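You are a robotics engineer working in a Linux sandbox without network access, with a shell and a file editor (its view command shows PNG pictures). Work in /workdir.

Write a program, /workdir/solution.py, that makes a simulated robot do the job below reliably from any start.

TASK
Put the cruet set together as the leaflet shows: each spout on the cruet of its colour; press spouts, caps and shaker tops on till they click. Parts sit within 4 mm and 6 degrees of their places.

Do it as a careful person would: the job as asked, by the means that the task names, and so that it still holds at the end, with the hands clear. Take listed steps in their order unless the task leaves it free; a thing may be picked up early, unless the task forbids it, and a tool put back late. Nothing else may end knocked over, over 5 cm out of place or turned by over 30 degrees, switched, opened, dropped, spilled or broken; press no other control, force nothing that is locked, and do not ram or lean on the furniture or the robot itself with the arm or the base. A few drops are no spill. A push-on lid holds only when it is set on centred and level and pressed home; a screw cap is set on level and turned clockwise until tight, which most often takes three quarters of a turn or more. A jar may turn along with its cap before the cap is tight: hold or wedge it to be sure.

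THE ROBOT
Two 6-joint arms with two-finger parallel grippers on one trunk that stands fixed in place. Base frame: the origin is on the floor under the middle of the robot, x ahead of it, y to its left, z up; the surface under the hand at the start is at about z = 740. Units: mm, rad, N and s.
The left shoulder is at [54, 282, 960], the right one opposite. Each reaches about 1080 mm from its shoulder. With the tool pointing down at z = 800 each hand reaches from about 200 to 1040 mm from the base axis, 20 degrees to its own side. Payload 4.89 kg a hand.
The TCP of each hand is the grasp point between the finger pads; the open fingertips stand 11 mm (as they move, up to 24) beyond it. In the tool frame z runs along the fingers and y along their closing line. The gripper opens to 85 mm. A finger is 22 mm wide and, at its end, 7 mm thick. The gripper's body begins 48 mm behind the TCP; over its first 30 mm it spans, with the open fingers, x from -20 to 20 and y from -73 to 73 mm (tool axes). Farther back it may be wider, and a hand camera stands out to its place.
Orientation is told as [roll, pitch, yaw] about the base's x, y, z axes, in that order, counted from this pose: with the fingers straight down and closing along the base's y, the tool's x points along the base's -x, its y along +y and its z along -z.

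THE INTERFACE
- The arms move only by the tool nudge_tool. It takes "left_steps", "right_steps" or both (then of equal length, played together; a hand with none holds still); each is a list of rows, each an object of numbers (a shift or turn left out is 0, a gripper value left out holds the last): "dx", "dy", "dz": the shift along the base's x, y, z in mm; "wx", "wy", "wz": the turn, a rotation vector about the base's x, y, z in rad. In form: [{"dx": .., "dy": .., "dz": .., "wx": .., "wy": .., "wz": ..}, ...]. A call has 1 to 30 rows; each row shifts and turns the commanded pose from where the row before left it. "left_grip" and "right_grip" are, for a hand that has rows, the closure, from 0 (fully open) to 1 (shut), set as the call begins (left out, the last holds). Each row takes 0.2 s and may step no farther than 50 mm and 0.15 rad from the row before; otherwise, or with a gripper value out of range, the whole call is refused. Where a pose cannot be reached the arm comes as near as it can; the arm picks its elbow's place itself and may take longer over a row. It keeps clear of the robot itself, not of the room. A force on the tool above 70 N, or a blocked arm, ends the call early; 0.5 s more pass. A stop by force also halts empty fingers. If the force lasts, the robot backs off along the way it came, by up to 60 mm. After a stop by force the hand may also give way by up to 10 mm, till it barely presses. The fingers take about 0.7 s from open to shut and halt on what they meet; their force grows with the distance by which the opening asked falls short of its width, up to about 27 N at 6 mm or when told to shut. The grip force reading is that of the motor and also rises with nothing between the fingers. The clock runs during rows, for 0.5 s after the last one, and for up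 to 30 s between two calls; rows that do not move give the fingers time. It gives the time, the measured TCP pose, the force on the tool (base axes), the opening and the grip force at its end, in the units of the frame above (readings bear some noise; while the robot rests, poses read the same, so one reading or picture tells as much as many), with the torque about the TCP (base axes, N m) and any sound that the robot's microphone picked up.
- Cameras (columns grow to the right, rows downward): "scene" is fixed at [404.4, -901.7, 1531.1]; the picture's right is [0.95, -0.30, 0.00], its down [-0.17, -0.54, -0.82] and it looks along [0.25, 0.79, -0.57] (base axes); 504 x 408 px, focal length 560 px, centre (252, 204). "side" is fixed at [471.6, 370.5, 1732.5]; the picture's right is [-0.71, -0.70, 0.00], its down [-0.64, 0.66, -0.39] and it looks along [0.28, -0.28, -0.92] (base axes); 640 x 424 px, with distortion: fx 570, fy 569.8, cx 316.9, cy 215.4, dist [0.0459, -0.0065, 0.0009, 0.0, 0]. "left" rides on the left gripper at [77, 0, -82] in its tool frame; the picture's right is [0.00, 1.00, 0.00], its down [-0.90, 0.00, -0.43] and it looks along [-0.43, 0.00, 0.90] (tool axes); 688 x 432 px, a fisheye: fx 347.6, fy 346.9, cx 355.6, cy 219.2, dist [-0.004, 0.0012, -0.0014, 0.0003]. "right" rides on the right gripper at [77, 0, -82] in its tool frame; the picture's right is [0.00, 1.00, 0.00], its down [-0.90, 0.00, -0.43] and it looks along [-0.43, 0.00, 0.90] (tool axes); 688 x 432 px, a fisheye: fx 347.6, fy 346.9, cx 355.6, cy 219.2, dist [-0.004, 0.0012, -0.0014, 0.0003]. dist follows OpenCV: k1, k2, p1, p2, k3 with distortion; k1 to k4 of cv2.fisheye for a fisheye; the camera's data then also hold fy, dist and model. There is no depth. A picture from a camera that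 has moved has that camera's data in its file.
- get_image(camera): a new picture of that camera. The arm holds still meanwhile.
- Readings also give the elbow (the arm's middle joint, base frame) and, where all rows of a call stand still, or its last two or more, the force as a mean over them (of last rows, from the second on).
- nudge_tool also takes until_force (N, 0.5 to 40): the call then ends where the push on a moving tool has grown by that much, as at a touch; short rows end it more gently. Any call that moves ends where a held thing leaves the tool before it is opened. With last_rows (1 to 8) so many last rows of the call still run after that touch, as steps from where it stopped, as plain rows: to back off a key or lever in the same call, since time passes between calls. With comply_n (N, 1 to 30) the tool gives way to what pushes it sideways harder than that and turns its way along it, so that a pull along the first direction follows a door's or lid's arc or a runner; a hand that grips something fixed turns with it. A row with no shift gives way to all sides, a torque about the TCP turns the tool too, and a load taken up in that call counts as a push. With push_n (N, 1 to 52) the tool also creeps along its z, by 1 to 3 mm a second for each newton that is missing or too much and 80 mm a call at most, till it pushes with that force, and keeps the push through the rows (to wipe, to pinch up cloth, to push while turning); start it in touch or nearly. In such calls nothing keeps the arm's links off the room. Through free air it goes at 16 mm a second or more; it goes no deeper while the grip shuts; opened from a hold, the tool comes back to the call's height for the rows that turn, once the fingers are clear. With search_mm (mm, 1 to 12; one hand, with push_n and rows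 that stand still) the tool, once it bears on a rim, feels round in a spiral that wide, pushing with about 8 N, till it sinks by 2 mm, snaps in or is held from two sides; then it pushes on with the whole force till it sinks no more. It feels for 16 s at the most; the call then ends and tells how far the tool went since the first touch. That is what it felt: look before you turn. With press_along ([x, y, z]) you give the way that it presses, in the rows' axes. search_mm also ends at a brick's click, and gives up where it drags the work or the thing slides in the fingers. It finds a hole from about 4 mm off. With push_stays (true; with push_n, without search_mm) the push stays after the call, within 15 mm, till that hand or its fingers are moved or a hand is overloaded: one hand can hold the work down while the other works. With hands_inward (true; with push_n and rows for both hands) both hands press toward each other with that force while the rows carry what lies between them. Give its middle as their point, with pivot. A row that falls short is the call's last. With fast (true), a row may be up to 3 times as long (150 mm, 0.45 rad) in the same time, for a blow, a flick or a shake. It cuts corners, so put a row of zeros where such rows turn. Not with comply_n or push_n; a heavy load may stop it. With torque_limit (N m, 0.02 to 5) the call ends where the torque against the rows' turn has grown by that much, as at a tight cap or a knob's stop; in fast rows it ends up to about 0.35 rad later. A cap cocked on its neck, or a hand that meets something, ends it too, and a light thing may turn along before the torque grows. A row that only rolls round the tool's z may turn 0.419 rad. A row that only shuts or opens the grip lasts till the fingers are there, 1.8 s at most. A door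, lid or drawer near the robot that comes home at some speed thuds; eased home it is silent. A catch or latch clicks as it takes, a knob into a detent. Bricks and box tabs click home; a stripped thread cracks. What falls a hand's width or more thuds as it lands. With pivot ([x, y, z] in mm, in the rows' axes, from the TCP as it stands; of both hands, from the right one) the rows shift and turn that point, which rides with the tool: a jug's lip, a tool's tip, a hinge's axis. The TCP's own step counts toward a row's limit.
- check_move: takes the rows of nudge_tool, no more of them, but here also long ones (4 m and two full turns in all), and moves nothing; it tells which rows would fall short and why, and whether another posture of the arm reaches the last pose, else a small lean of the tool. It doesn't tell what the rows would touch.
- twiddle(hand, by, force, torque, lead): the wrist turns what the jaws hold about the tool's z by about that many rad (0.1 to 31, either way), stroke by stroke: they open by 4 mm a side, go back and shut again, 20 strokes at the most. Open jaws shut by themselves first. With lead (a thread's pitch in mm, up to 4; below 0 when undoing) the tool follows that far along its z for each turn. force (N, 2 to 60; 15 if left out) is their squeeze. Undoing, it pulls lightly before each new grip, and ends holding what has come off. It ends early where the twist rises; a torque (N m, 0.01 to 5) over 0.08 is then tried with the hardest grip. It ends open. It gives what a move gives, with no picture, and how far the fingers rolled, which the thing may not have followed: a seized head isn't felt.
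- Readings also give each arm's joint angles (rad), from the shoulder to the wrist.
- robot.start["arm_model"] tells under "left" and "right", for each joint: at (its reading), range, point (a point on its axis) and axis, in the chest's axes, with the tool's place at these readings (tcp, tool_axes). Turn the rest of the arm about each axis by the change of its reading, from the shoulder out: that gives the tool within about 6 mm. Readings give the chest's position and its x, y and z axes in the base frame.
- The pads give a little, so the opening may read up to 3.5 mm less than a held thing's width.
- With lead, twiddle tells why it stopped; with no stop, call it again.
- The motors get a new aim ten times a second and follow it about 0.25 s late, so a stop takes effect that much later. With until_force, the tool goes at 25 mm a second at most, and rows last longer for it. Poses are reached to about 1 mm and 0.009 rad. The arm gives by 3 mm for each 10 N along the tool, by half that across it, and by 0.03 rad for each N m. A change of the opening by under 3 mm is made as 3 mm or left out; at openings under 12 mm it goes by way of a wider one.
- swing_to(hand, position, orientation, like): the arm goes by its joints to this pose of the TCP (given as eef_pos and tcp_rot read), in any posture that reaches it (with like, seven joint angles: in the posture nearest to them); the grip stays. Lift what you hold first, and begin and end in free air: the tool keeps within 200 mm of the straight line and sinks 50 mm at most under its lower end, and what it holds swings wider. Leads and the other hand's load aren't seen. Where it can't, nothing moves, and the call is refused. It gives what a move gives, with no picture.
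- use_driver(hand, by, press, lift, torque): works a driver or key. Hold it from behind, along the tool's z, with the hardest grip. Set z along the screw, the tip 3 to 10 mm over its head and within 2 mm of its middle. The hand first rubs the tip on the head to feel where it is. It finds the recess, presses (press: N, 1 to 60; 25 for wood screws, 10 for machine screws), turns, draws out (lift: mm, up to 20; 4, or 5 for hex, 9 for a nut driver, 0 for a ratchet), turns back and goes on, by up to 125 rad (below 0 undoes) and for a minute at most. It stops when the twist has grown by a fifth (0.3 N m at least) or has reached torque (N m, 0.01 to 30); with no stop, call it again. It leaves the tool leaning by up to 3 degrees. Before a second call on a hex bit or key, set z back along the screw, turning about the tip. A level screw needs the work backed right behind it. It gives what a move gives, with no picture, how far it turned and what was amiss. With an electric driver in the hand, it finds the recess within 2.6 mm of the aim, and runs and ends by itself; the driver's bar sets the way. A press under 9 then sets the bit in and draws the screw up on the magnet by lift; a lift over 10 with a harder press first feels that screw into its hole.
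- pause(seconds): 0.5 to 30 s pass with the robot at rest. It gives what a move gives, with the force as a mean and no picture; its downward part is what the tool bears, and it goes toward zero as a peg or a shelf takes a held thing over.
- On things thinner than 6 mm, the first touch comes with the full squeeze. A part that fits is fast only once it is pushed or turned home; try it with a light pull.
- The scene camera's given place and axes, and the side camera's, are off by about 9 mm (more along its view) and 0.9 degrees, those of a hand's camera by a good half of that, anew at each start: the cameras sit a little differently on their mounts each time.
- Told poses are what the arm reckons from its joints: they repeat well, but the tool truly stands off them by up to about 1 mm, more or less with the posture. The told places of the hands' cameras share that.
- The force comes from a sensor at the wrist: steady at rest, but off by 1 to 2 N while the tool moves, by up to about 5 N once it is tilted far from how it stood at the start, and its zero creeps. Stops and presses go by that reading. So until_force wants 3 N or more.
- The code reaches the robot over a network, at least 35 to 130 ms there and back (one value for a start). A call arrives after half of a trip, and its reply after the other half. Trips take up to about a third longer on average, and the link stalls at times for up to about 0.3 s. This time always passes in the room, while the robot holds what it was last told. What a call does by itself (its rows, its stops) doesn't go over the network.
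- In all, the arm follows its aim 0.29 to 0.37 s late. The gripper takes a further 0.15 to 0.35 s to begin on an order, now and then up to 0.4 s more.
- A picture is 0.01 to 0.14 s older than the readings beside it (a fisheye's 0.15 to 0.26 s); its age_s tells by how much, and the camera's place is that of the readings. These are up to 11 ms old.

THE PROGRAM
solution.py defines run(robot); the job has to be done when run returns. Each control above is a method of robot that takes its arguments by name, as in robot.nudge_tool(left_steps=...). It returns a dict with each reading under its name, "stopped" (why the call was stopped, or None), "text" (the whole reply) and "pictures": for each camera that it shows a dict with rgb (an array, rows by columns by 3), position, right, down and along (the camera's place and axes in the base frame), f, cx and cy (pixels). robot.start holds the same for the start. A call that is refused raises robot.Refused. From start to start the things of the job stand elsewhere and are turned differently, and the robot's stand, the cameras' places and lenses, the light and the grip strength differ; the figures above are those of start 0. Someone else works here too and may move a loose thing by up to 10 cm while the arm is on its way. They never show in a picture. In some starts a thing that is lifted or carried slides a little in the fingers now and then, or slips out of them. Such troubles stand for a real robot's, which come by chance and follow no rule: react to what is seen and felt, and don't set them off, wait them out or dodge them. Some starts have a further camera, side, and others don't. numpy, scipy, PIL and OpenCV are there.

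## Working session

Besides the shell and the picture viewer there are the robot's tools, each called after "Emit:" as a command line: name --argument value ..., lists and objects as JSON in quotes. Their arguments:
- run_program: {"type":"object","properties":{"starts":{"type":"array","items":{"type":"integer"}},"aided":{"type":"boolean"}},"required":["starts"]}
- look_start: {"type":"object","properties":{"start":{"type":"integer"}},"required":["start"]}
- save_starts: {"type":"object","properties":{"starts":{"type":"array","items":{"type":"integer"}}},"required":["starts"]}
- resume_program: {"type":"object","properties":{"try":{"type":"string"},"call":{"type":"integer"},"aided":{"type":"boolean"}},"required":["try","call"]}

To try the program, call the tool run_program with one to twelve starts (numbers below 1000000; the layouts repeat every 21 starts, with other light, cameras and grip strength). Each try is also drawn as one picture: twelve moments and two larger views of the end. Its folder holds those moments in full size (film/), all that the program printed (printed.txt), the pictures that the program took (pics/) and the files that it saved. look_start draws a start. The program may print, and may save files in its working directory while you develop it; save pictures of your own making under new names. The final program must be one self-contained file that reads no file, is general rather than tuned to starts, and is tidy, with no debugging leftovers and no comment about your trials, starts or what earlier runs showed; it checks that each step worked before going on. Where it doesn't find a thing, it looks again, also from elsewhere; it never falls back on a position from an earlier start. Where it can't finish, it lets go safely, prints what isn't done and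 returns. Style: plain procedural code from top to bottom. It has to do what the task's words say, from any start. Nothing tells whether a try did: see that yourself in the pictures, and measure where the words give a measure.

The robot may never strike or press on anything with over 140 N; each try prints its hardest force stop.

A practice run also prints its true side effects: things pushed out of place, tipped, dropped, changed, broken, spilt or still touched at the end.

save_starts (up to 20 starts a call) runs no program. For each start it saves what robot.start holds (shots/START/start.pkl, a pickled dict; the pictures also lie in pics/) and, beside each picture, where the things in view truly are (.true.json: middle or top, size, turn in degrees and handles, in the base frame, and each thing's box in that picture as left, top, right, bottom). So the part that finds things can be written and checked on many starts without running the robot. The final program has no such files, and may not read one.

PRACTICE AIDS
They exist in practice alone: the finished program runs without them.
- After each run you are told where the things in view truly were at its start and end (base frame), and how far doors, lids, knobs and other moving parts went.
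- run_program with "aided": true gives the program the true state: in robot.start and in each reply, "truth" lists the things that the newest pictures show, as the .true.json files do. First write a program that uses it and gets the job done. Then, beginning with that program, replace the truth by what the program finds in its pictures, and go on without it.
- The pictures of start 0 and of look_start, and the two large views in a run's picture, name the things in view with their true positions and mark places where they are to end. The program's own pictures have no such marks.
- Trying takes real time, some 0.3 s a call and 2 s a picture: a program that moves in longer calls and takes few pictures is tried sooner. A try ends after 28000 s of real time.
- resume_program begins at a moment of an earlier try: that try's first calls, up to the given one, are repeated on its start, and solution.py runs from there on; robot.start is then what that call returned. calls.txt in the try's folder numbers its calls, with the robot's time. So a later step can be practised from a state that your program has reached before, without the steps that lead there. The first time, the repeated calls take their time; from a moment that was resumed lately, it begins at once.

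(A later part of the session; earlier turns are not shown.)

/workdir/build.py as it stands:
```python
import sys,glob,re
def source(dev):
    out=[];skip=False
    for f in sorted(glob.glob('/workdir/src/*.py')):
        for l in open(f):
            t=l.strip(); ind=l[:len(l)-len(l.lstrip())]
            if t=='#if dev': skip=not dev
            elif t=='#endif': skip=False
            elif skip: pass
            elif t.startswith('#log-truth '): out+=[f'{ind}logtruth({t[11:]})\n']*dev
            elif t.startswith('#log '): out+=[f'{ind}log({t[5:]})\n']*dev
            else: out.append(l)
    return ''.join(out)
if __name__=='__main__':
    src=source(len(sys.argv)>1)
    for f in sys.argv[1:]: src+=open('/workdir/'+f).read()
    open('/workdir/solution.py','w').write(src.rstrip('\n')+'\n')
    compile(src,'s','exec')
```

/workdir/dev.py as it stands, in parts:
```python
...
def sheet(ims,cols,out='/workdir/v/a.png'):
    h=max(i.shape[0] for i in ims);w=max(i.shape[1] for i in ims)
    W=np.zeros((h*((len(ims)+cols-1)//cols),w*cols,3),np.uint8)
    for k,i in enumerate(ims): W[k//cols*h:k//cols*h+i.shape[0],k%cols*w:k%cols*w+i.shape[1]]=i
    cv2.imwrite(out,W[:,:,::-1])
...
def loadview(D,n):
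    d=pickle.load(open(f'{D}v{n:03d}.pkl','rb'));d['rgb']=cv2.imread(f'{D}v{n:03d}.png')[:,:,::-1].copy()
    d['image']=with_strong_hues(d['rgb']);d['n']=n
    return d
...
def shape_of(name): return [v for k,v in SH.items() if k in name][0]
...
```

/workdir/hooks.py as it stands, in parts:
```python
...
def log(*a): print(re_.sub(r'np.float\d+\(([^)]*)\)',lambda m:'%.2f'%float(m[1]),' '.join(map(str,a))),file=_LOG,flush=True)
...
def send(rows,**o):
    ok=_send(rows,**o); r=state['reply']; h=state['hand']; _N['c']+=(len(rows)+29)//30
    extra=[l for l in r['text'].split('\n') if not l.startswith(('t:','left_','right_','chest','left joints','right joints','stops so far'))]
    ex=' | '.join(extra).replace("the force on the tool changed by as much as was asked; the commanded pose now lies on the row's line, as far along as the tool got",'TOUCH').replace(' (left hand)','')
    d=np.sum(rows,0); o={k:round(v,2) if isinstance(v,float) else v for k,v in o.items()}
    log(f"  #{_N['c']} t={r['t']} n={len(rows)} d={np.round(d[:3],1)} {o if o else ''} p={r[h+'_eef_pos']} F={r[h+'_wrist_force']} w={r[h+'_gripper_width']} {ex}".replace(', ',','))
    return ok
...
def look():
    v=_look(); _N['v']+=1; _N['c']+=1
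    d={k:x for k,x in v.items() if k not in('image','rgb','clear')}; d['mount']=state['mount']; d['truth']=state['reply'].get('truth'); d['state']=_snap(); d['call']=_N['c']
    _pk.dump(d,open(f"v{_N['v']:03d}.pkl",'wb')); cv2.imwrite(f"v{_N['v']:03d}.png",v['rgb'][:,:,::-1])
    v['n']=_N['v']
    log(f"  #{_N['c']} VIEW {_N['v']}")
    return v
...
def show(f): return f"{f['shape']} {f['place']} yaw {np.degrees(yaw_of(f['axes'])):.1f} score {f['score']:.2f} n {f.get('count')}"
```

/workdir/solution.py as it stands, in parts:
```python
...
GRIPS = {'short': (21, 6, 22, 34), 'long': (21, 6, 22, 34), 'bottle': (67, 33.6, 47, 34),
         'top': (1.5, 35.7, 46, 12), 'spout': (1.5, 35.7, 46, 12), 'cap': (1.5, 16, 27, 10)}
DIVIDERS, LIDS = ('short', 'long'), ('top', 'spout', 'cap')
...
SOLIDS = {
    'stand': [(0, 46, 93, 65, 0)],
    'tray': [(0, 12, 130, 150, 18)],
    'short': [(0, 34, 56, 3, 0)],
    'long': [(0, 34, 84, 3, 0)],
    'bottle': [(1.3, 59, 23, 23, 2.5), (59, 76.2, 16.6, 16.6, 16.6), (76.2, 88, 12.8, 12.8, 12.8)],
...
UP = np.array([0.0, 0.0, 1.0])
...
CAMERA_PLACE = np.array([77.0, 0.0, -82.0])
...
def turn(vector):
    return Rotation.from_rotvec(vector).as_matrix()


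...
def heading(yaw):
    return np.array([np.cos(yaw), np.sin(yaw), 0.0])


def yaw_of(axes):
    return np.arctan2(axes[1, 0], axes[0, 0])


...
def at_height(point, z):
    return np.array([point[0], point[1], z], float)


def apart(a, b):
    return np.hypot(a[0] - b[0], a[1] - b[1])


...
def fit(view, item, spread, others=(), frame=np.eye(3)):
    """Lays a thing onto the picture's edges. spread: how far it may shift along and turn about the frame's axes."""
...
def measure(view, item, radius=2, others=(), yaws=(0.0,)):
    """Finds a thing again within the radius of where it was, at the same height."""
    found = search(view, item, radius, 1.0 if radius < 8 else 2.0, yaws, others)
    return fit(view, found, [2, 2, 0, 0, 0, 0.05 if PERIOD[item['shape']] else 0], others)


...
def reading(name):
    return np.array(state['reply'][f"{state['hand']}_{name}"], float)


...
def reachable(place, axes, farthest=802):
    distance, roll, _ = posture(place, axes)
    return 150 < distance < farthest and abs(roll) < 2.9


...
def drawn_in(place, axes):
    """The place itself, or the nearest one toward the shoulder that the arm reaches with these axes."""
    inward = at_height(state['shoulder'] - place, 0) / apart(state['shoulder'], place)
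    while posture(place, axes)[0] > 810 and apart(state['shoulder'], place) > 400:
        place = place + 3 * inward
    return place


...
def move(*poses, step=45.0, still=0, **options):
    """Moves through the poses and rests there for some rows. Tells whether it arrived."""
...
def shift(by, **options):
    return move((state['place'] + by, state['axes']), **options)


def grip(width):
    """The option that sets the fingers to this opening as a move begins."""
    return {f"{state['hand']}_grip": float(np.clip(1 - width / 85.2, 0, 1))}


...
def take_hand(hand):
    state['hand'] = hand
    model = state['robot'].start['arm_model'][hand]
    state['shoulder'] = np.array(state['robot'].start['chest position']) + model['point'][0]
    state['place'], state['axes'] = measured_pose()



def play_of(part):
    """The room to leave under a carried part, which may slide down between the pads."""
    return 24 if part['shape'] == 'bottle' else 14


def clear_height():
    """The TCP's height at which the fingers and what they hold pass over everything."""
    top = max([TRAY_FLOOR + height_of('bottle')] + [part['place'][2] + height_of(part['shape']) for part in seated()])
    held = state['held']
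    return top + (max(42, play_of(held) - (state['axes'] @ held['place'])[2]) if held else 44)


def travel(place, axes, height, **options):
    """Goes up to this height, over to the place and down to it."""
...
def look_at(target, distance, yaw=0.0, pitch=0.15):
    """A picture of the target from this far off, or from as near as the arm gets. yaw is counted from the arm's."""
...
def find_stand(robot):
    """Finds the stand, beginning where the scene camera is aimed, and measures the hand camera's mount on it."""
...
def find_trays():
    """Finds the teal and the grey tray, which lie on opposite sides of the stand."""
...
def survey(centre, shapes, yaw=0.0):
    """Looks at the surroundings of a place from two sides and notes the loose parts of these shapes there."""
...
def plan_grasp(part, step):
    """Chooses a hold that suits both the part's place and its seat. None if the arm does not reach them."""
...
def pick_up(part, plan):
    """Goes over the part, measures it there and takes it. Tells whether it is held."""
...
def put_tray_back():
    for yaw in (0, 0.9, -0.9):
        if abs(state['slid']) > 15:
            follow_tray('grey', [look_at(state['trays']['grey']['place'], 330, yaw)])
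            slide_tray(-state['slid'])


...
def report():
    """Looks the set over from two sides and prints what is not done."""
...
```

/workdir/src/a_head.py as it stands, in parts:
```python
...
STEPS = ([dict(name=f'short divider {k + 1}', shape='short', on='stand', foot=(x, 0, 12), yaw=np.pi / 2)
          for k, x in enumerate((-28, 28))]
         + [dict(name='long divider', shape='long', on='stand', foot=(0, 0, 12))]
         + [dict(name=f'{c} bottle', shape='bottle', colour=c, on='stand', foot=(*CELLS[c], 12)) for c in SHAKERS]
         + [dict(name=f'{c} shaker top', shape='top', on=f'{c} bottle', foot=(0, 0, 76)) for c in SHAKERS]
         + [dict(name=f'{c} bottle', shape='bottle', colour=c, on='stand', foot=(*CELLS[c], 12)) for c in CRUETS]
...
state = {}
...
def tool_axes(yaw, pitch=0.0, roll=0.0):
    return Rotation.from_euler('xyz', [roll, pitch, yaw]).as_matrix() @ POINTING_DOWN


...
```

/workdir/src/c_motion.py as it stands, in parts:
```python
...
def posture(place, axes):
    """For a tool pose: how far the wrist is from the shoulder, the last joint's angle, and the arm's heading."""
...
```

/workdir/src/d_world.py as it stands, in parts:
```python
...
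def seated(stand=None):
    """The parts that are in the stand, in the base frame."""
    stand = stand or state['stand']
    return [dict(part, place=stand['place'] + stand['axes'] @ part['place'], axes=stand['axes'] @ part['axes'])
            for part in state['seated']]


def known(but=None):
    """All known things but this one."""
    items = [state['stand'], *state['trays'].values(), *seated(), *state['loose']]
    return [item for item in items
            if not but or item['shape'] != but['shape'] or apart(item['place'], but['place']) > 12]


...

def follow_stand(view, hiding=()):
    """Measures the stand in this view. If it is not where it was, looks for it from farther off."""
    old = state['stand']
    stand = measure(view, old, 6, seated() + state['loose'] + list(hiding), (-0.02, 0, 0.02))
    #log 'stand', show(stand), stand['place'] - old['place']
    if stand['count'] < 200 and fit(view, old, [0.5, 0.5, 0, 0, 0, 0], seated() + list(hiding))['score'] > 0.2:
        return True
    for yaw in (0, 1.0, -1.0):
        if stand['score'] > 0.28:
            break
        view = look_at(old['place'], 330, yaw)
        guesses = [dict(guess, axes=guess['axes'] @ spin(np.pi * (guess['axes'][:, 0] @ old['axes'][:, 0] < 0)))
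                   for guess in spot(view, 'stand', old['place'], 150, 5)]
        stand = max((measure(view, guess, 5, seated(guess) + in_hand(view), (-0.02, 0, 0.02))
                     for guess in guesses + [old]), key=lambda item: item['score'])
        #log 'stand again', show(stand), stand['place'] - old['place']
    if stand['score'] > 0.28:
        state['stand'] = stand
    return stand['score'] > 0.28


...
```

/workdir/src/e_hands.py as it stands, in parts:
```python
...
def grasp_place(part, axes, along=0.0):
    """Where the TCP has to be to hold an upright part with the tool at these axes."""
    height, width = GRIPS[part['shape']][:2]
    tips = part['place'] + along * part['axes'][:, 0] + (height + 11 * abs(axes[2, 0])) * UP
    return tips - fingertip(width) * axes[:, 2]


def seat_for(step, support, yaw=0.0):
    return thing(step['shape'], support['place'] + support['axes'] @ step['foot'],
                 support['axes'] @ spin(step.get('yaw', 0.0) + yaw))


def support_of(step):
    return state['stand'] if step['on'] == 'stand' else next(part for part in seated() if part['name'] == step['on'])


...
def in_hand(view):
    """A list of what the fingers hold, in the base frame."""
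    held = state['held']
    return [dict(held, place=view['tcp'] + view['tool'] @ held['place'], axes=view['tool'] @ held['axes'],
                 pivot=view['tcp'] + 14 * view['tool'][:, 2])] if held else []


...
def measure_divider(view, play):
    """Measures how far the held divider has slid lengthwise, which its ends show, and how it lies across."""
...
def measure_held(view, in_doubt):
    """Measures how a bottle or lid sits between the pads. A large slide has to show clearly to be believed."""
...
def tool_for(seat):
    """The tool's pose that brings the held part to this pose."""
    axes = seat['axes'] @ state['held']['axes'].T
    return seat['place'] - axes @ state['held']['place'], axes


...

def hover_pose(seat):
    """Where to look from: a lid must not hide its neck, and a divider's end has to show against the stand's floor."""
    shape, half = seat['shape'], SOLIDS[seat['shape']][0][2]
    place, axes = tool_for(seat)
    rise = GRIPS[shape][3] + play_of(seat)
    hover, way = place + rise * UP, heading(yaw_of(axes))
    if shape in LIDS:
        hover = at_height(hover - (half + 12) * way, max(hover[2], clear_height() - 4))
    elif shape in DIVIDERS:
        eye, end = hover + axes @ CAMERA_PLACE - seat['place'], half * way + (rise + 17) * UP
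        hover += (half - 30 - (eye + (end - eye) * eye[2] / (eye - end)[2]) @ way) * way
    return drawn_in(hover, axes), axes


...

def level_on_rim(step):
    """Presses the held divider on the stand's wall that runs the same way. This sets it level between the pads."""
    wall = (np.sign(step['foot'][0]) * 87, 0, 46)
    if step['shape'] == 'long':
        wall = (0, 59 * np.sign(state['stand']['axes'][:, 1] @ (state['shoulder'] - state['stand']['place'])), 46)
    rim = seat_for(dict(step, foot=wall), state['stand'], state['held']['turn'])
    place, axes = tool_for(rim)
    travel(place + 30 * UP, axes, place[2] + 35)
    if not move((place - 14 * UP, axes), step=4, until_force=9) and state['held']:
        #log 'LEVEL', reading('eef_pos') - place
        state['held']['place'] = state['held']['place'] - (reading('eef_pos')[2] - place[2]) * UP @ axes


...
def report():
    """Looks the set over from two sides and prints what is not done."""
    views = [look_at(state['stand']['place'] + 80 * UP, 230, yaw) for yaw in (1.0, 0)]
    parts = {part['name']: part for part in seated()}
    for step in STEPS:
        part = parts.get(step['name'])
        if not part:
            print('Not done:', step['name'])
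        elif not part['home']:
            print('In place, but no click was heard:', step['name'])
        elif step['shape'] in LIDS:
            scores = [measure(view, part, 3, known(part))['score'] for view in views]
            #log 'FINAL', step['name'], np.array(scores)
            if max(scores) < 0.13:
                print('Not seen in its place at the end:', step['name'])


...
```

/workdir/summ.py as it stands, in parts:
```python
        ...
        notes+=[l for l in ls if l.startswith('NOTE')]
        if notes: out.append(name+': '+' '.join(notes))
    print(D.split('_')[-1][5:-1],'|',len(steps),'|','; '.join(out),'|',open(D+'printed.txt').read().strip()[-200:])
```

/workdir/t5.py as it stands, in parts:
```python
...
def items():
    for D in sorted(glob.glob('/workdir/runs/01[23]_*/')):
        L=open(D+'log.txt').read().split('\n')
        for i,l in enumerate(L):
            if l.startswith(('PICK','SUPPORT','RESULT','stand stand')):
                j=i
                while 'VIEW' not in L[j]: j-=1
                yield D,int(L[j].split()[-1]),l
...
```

View /workdir/v/a.png

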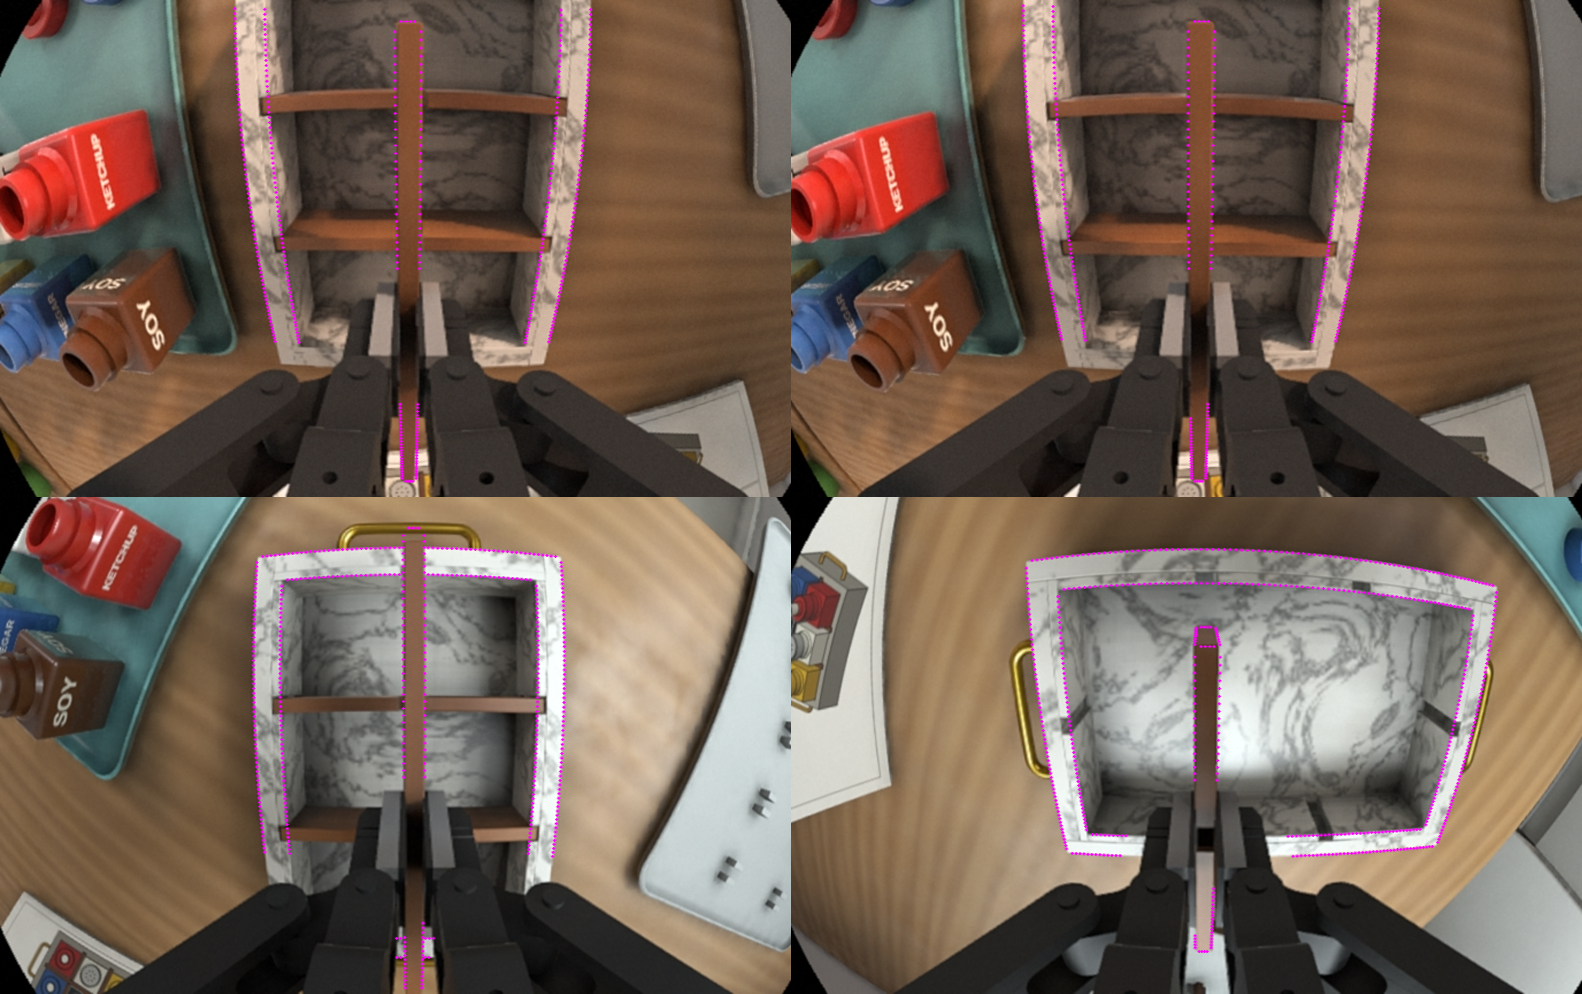

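```bash
cd /workdir && cat > t3.py <<'E'
from dev import *
v=loadview('runs/016_start47/',19); state.update(v['state'])
seat=seat_for(STEPS[2],state['stand'],state['held']['turn'])
p,a=tool_for(seat); print(p,a,posture(p,a),state['shoulder']); h,_=hover_pose(seat); print(h,posture(h,a),v['tcp'],v['eye'])
o=state['held']['origin']; a2=o['axes']@tool_axes(np.pi,.3); print(a2,posture(grasp_place(o,a2),a2))
E
python3 t3.py
```

```text
[846.86 170.17 800.1 ] [[-0.92  0.26 -0.28]
 [ 0.25  0.96  0.08]
 [ 0.3   0.   -0.96]] (np.float64(797.8575822109727), np.float64(-0.10850430397196745), np.float64(-0.15432356367608718)) [ 59.9 420.  960. ]
[850.1  171.13 848.1 ] (np.float64(808.1090948597371), np.float64(-0.11006343371707862), np.float64(-0.15269339771320925)) [850.1 170.7 848.5] [805.5  181.3  947.04]
[[ 0.64  0.74  0.2 ]
 [ 0.71 -0.67  0.22]
 [ 0.3   0.   -0.96]] (np.float64(796.5111205666702), np.float64(-2.397021320223388), np.float64(0.06550408848513593))
```

```bash
cd /workdir && cat > ed.py <<'E'
def sub(f,*pairs):
    f='/workdir/src/'+f; s=open(f).read()
    for a,b in pairs:
        assert s.count(a)==1,(f,a,s.count(a))
        s=s.replace(a,b)
    open(f,'w').write(s)
def between(f,a,b,new):
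    f='/workdir/src/'+f; s=open(f).read(); i=s.index(a); j=s.index(b,i) if b else len(s)
    open(f,'w').write(s[:i]+new+s[j:])
E
python3 - <<'E'
from ed import *
between('e_hands.py','def hover_pose','def level_on_rim','''def hover_by(seat):
    """Takes the held part over its seat, a lid a little aside so that it does not hide its neck."""
    shape = seat['shape']
    place, axes = tool_for(seat)
    place = place + (GRIPS[shape][3] + play_of(seat)) * UP
    if shape in LIDS:
        place = at_height(place - (SOLIDS[shape][0][2] + 12) * heading(yaw_of(axes)), max(place[2], clear_height() - 4))
    travel(drawn_in(place, axes), axes, clear_height() if apart(state['place'], place) > 100 else place[2], still=3)


def show_end(seat):
    """Holds a divider over the stand so that the camera sees its end against the stand's floor."""
    held, half = state['held'], SOLIDS[seat['shape']][0][2]
    end = held['place'] + held['axes'] @ [half * np.sign(held['axes'][0, 0]), 0, 17]
    for tilt in (0, -0.15, 0.15, -0.3, 0.3, -0.45):
        axes = tool_for(seat)[1] @ turn([0, tilt, 0])
        ray = axes @ (end - CAMERA_PLACE)
        behind = seat['place'] + (half - 30) * heading(yaw_of(axes))
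        place = behind + ray * (65 + 2 * half * abs(tilt)) / ray[2] - axes @ end
        if reachable(place, axes, 808):
            break
    travel(drawn_in(place, axes), axes, clear_height() if apart(state['place'], place) > 120 else place[2], still=3)


def aim_at_seat(step, in_doubt):
    """Hovers by the seat with the part, and measures the part and what is to carry it. Gives the seat, or None."""
    shape, turned = step['shape'], state['held']['turn']
    for _ in range(3):
        if shape in DIVIDERS:
            show_end(seat_for(step, state['stand'], turned))
            if state['held']:
                measure_divider(look(), 8 if in_doubt else 4)
        if state['held']:
            hover_by(seat_for(step, support_of(step), turned))
        if not state['held']:
            break
        view = look()
        if shape not in DIVIDERS:
            measure_held(view, in_doubt)
        if shape in LIDS:
            support = support_of(step)
            found = measure(view, support, 3, known(support) + in_hand(view))
            #log 'SUPPORT', show(found), found['place'] - support['place']
            if found['score'] > 0.15:
                return seat_for(step, found, turned)
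        seen = follow_stand(view)
        if not state['held']:
            break
        if seen and shape not in LIDS and apart(view['tcp'], reading('eef_pos')) < 2:
            return seat_for(step, state['stand'], turned)
    return None


''')
between('d_world.py','def follow_stand','    for yaw in (0, 1.0, -1.0)','''def follow_stand(view):
    """Measures the stand in this view. If it is not where it was, looks for it from farther off."""
    old, others = state['stand'], seated() + state['loose'] + in_hand(view)
    near, moved = fit(view, old, [1, 1, 0, 0, 0, 0.01], others), measure(view, old, 6, others, (-0.02, 0, 0.02))
    stand = near if near['score'] > 0.8 * moved['score'] else moved
    #log 'stand', show(stand), stand['place'] - old['place']
''')
sub('d_world.py',("""        if stand['score'] > 0.28:
            break
""","""        if stand['score'] > (0.24 if stand is near else 0.28):
            state['stand'] = stand
            return True
"""),("for yaw in (0, 1.0, -1.0):","for yaw in (0, 1.0, -1.0, None):"),
("""        view = look_at(old['place'], 330, yaw)
""","""        if yaw is None:
            return False
        view = look_at(old['place'], 330, yaw)
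"""),("""    if stand['score'] > 0.28:
        state['stand'] = stand
    return stand['score'] > 0.28
""",""))
sub('e_hands.py',("""    for step in STEPS:
        part = parts.get(step['name'])
        if not part:
            print('Not done:', step['name'])
        elif not part['home']:
            print('In place, but no click was heard:', step['name'])
        elif step['shape'] in LIDS:
            scores = [measure(view, part, 3, known(part))['score'] for view in views]
            #log 'FINAL', step['name'], np.array(scores)
            if max(scores) < 0.13:
                print('Not seen in its place at the end:', step['name'])
""","""    faults = {'Not done': [step['name'] for step in STEPS if step['name'] not in parts],
              'In place, but no click was heard': [name for name, part in parts.items() if not part['home']],
              'Not seen in its place at the end': [name for name, part in parts.items() if part['shape'] in LIDS and max(
                  measure(view, part, 3, known(part))['score'] for view in views) < 0.13]}
    for fault, names in faults.items():
        if names:
            print(f"{fault}: {', '.join(names)}.")
    if not any(faults.values()):
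        print('The cruet set is put together.')
"""))
E
sed -i "s/        if notes: out/        if notes and name!='end': out/; s/\[-200:\]/[:150]/" summ.py
python3 build.py hooks.py && sed -n '/^def follow_stand/,/^def redness/p' solution.py
```

```text
def follow_stand(view):
    """Measures the stand in this view. If it is not where it was, looks for it from farther off."""
    old, others = state['stand'], seated() + state['loose'] + in_hand(view)
    near, moved = fit(view, old, [1, 1, 0, 0, 0, 0.01], others), measure(view, old, 6, others, (-0.02, 0, 0.02))
    stand = near if near['score'] > 0.8 * moved['score'] else moved
    log('stand', show(stand), stand['place'] - old['place'])
    for yaw in (0, 1.0, -1.0, None):
        if stand['score'] > (0.24 if stand is near else 0.28):
            state['stand'] = stand
            return True
        if yaw is None:
            return False
        view = look_at(old['place'], 330, yaw)
        guesses = [dict(guess, axes=guess['axes'] @ spin(np.pi * (guess['axes'][:, 0] @ old['axes'][:, 0] < 0)))
                   for guess in spot(view, 'stand', old['place'], 150, 5)]
        stand = max((measure(view, guess, 5, seated(guess) + in_hand(view), (-0.02, 0, 0.02))
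                     for guess in guesses + [old]), key=lambda item: item['score'])
        log('stand again', show(stand), stand['place'] - old['place'])


def redness(view, tray):
```

```bash
cd /workdir && cat > exp6.py <<'E'

def run(robot):
    state.update(robot=robot, reply=robot.start, mount=np.zeros(6), held=None, clicked=False, stand=None, trays={}, loose=[], seated=[], slid=0.0)
    take_hand('right'); move((np.array([330.0, -420.0, 1150.0]), tool_axes(0))); take_hand('left')
    find_stand(robot); find_trays()
    for name, shapes in (('teal', ('bottle', 'spout')), ('grey', ('long', 'short', 'top', 'cap'))): survey(state['trays'][name]['place'], shapes)
    rng=np.random.default_rng(int(abs(reading('eef_pos')[0])))
    for step in STEPS[::-1]:
        log('=====',step['name'])
        parts=[p for p in state['loose'] if (p['shape'],p['colour'])==(step['shape'],step.get('colour'))]
        if not parts or step['name'] in ('black bottle','blue bottle'): continue
        part=parts[0]; st=dict(step,on='stand',foot=(0,0,step['foot'][2]+88*(step['shape'] in LIDS)))
        plan=plan_grasp(part,st)
        if not plan or not pick_up(part,plan): continue
        h=clear_height()+8*(step['shape'] in LIDS); f=rng.uniform(0.1,0.75)
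        goal=state['place']+f*(state['stand']['place']-state['place'])
        travel(drawn_in(at_height(goal,h),state['axes']),state['axes'],h)
        state['held']=None; p=reading('eef_pos')
        shift(at_height(state['stand']['place']-p,0)*0.3,**grip(GRIPS[step['shape']][1]+5))
        send([np.zeros(6)]*4)
        v=look_at(at_height(p,744),260)
        log('DROP',step['name'],p,[(t['name'][:14],t['centre'],t['tilt']) for t in state['reply']['truth'] if shape_of_(t['name'])==step['shape'] and apart(t['centre'],p)<200 and (t['tilt'] or apart(t['centre'],p)<70)])
    for c in (state['stand']['place'],*[t['place'] for t in state['trays'].values()],*[(t['place']+state['stand']['place'])/2 for t in state['trays'].values()]):
        look_at(c,310,0,.05); look_at(c,310,.9,.3)
def shape_of_(name): return [v for k,v in {'stand':'stand','short':'short','long':'long','spout cap':'cap','spout':'spout','cruet':'bottle','shaker':'bottle'}.items() if k in name][0]
E
python3 build.py hooks.py exp6.py && tail -1 solution.py | cut -c1-50
```

```text
def shape_of_(name): return [v for k,v in {'stand'
```

Emit:
run_program --starts '[34,36,44]' --aided true

```text
start 34: the program ran to its end; ended at 369 s after 218 calls; force stops 0; side effects: none; picture: runs/017_start34/film.png
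truly, at the start (base frame, mm): marble cruet stand middle [548.0, 509.0, 763.0], turned 175.0 degrees; short divider middle [511.0, 822.0, 761.0], turned -97.0 degrees; short divider middle [566.0, 815.0, 761.0], turned -97.0 degrees; long divider middle [620.0, 808.0, 761.0], turned -97.0 degrees; brown soy cruet middle [573.0, 312.0, 788.0], turned -92.0 degrees; blue vinegar cruet middle [571.0, 232.0, 788.0], turned -92.0 degrees; yellow patis cruet middle [568.0, 152.0, 788.0], turned -92.0 degrees; red ketchup cruet middle [493.0, 314.0, 788.0], turned -92.0 degrees; square salt shaker middle [491.0, 234.0, 788.0], turned -92.0 degrees; square pepper shaker middle [498.0, 151.0, 788.0], turned -161.0 degrees; brown cruet spout middle [385.0, 209.0, 760.0], turned -92.0 degrees; white spout cap middle [414.0, 910.0, 752.0], turned -97.0 degrees; blue cruet spout middle [389.0, 325.0, 760.0], turned -92.0 degrees; white spout cap middle [407.0, 860.0, 752.0], turned -97.0 degrees; yellow cruet spout middle [365.0, 145.0, 760.0], turned 33.0 degrees; white spout cap middle [401.0, 811.0, 752.0], turned -97.0 degrees
truly, at the end (base frame, mm): marble cruet stand middle [548.0, 509.0, 763.0], turned 175.0 degrees; short divider middle [551.0, 789.0, 761.0], turned 79.0 degrees; short divider middle [566.0, 815.0, 761.0], turned -97.0 degrees; long divider middle [585.0, 658.0, 766.0], turned -99.0 degrees; brown soy cruet middle [665.0, 411.0, 763.0], turned 35.0 degrees; blue vinegar cruet middle [571.0, 228.0, 788.0], turned -93.0 degrees; yellow patis cruet middle [491.0, 282.0, 788.0], turned 9.0 degrees; red ketchup cruet middle [496.0, 374.0, 776.0], turned -92.0 degrees; square salt shaker middle [483.0, 229.0, 788.0], turned -96.0 degrees; square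 pepper shaker middle [498.0, 151.0, 788.0], turned -161.0 degrees; brown cruet spout middle [416.0, 429.0, 756.0], turned -25.0 degrees; white spout cap middle [474.0, 670.0, 748.0], turned 171.0 degrees; blue cruet spout middle [335.0, 400.0, 753.0], turned -169.0 degrees; white spout cap middle [469.0, 689.0, 748.0], turned 83.0 degrees; yellow cruet spout middle [561.0, 423.0, 757.0], turned 90.0 degrees; white spout cap middle [481.0, 614.0, 748.0], turned 81.0 degrees

start 36: the program ran to its end; ended at 350 s after 213 calls; force stops 0; side effects: cruet tip1 on the floor; picture: runs/017_start36/film.png
truly, at the start (base frame, mm): marble cruet stand middle [787.0, -67.0, 763.0], turned 146.0 degrees; short divider middle [959.0, 182.0, 761.0], turned -157.0 degrees; short divider middle [981.0, 131.0, 761.0], turned -157.0 degrees; long divider middle [1003.0, 81.0, 761.0], turned -157.0 degrees; brown soy cruet middle [689.0, -219.0, 788.0], turned -134.0 degrees; blue vinegar cruet middle [633.0, -277.0, 788.0], turned -134.0 degrees; yellow patis cruet middle [594.0, -342.0, 788.0], turned -134.0 degrees; red ketchup cruet middle [631.0, -164.0, 788.0], turned -134.0 degrees; square salt shaker middle [576.0, -221.0, 788.0], turned -134.0 degrees; square pepper shaker middle [518.0, -261.0, 788.0], turned 132.0 degrees; brown cruet spout middle [480.0, -169.0, 760.0], turned -134.0 degrees; white spout cap middle [985.0, 311.0, 752.0], turned -157.0 degrees; blue cruet spout middle [561.0, -86.0, 760.0], turned -134.0 degrees; white spout cap middle [939.0, 291.0, 752.0], turned -157.0 degrees; yellow cruet spout middle [440.0, -211.0, 760.0], turned -134.0 degrees; white spout cap middle [893.0, 271.0, 752.0], turned -157.0 degrees
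truly, at the end (base frame, mm): marble cruet stand middle [787.0, -67.0, 763.0], turned 146.0 degrees; short divider middle [898.0, 52.0, 759.0], turned -142.0 degrees; short divider middle [901.0, 63.0, 752.0], turned -151.0 degrees; long divider middle [1003.0, 81.0, 761.0], turned -156.0 degrees; brown soy cruet middle [669.0, -254.0, 767.0], turned 98.0 degrees; blue vinegar cruet middle [618.0, -301.0, 788.0], turned -162.0 degrees; yellow patis cruet middle [739.0, -152.0, 783.0], turned -136.0 degrees; red ketchup cruet middle [797.0, -55.0, 775.0], turned 4.0 degrees; square salt shaker middle [666.0, -104.0, 771.0], turned -134.0 degrees; square pepper shaker middle [518.0, -261.0, 788.0], turned 132.0 degrees; brown cruet spout middle [642.0, -153.0, 757.0], turned 152.0 degrees; white spout cap middle [888.0, 126.0, 752.0], turned -143.0 degrees; blue cruet spout middle [731.0, -71.0, 768.0], turned -140.0 degrees; white spout cap middle [800.0, 491.0, 8.0], turned 92.0 degrees; yellow cruet spout middle [512.0, -99.0, 760.0], turned -89.0 degrees; white spout cap middle [840.0, 102.0, 748.0], turned -169.0 degrees

start 44: the program ran to its end; ended at 334 s after 208 calls; force stops 0; side effects: cruet spout patis on the floor; picture: runs/017_start44/film.png
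truly, at the start (base frame, mm): marble cruet stand middle [713.0, 14.0, 763.0], turned 169.0 degrees; short divider middle [989.0, 215.0, 761.0], turned -134.0 degrees; short divider middle [1029.0, 176.0, 761.0], turned -134.0 degrees; long divider middle [1069.0, 138.0, 761.0], turned -134.0 degrees; brown soy cruet middle [676.0, -230.0, 788.0], turned -132.0 degrees; blue vinegar cruet middle [622.0, -289.0, 788.0], turned -132.0 degrees; yellow patis cruet middle [583.0, -341.0, 788.0], turned 51.0 degrees; red ketchup cruet middle [617.0, -176.0, 788.0], turned -132.0 degrees; square salt shaker middle [563.0, -235.0, 788.0], turned -132.0 degrees; square pepper shaker middle [509.0, -294.0, 788.0], turned -132.0 degrees; brown cruet spout middle [466.0, -185.0, 760.0], turned -132.0 degrees; white spout cap middle [963.0, 343.0, 752.0], turned -134.0 degrees; blue cruet spout middle [544.0, -100.0, 760.0], turned -132.0 degrees; white spout cap middle [929.0, 307.0, 752.0], turned -134.0 degrees; yellow cruet spout middle [406.0, -224.0, 760.0], turned -14.0 degrees; white spout cap middle [894.0, 271.0, 752.0], turned -134.0 degrees
truly, at the end (base frame, mm): marble cruet stand middle [713.0, 14.0, 763.0], turned 169.0 degrees; short divider middle [889.0, 148.0, 754.0], turned 173.0 degrees; short divider middle [1029.0, 176.0, 761.0], turned -134.0 degrees; long divider middle [1069.0, 138.0, 761.0], turned -134.0 degrees; brown soy cruet middle [778.0, -94.0, 763.0], turned 11.0 degrees; blue vinegar cruet middle [622.0, -289.0, 788.0], turned -132.0 degrees; yellow patis cruet middle [595.0, -130.0, 772.0], turned 165.0 degrees; red ketchup cruet middle [697.0, -154.0, 771.0], turned -70.0 degrees; square salt shaker middle [674.0, -80.0, 784.0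], turned -107.0 degrees; square pepper shaker middle [509.0, -294.0, 788.0], turned -132.0 degrees; brown cruet spout middle [673.0, 6.0, 765.0], turned 103.0 degrees; white spout cap middle [893.0, 248.0, 752.0], turned -138.0 degrees; blue cruet spout middle [547.0, -9.0, 756.0], turned 39.0 degrees; white spout cap middle [845.0, 191.0, 752.0], turned -142.0 degrees; yellow cruet spout middle [233.0, -189.0, 18.0], turned 121.0 degrees; white spout cap middle [863.0, 220.0, 752.0], turned 46.0 degrees
```

```bash
cd /workdir && cat > t3.py <<'E'
from dev import *
import re
ims=[]
for s in (34,36,44):
    D=f'runs/017_start{s}/'; n=len(glob.glob(D+'v*.pkl'))
    T={}
    for k in range(n-9,n+1):
        for t in loadview(D,k)['truth']: T[(t['name'],tuple(t['centre']))]=t
    print(s,'; '.join(f"{t['name'].split()[0][:3]} {shape_of(t['name'])} z{t['centre'][2]:.0f} t{t['tilt']}" for t in T.values() if 'stand' not in t['name']))
    ims+=[loadview(D,n-3)['rgb'],loadview(D,n-1)['rgb']]
sheet(ims,2)
E
python3 t3.py
```

```text
34 sho short z761 t180; sho short z761 t0; lon long z766 t7; bro bottle z763 t90; blu bottle z788 t0; yel bottle z788 t0; red bottle z776 t77; squ bottle z788 t0; squ bottle z788 t0; bro spout z756 t0; whi cap z748 t90; blu spout z753 t133; whi cap z748 t90; yel spout z757 t90; whi cap z748 t180
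36 sho short z759 t91; sho short z752 t90; lon long z761 t0; bro bottle z767 t90; blu bottle z788 t0; yel bottle z783 t54; red bottle z775 t90; squ bottle z771 t90; squ bottle z788 t0; bro spout z757 t132; whi cap z752 t0; blu spout z768 t0; whi cap z8 t90; yel spout z760 t0; whi cap z748 t0
44 sho short z754 t97; sho short z761 t0; lon long z761 t0; bro bottle z763 t90; blu bottle z788 t0; yel bottle z772 t101; red bottle z771 t110; squ bottle z784 t0; squ bottle z788 t0; bro spout z765 t133; whi cap z752 t0; blu spout z756 t0; whi cap z752 t0; yel spout z18 t90; whi cap z752 t180
```

View /workdir/v/a.png

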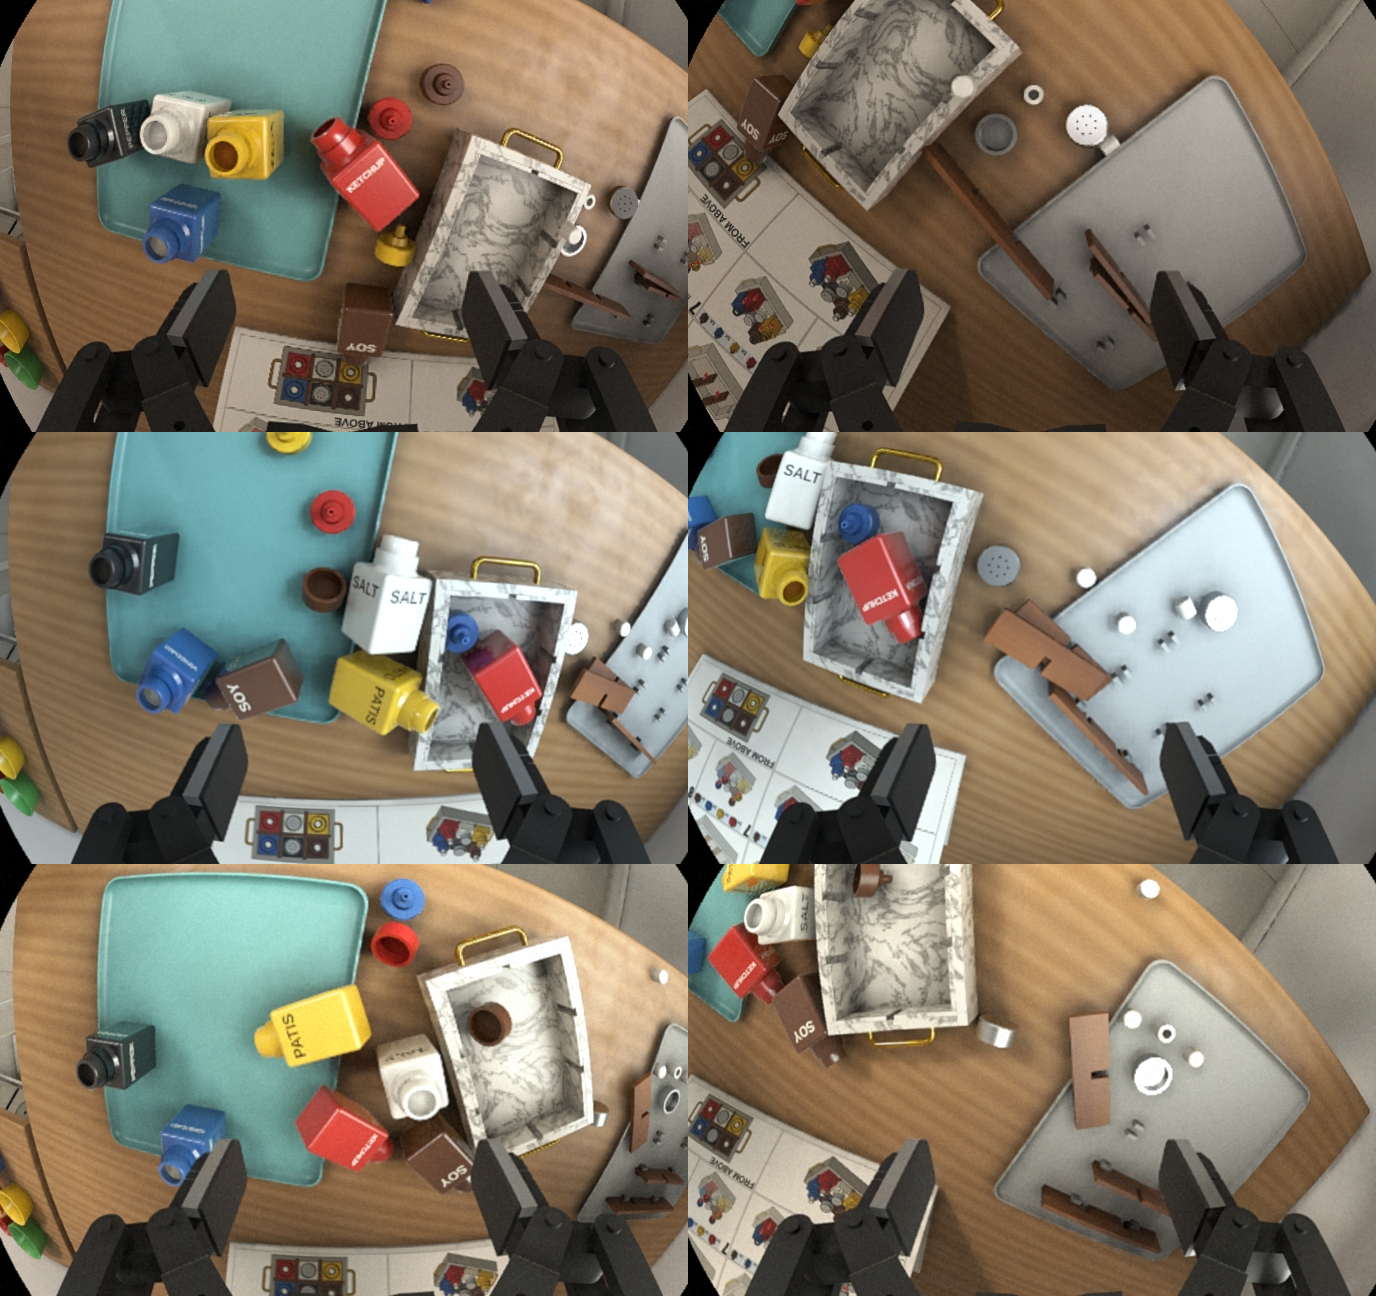

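```bash
cd /workdir
python3 build.py hooks.py && tail -1 solution.py | cut -c1-50
```

```text
def show(f): return f"{f['shape']} {f['place']} ya
```

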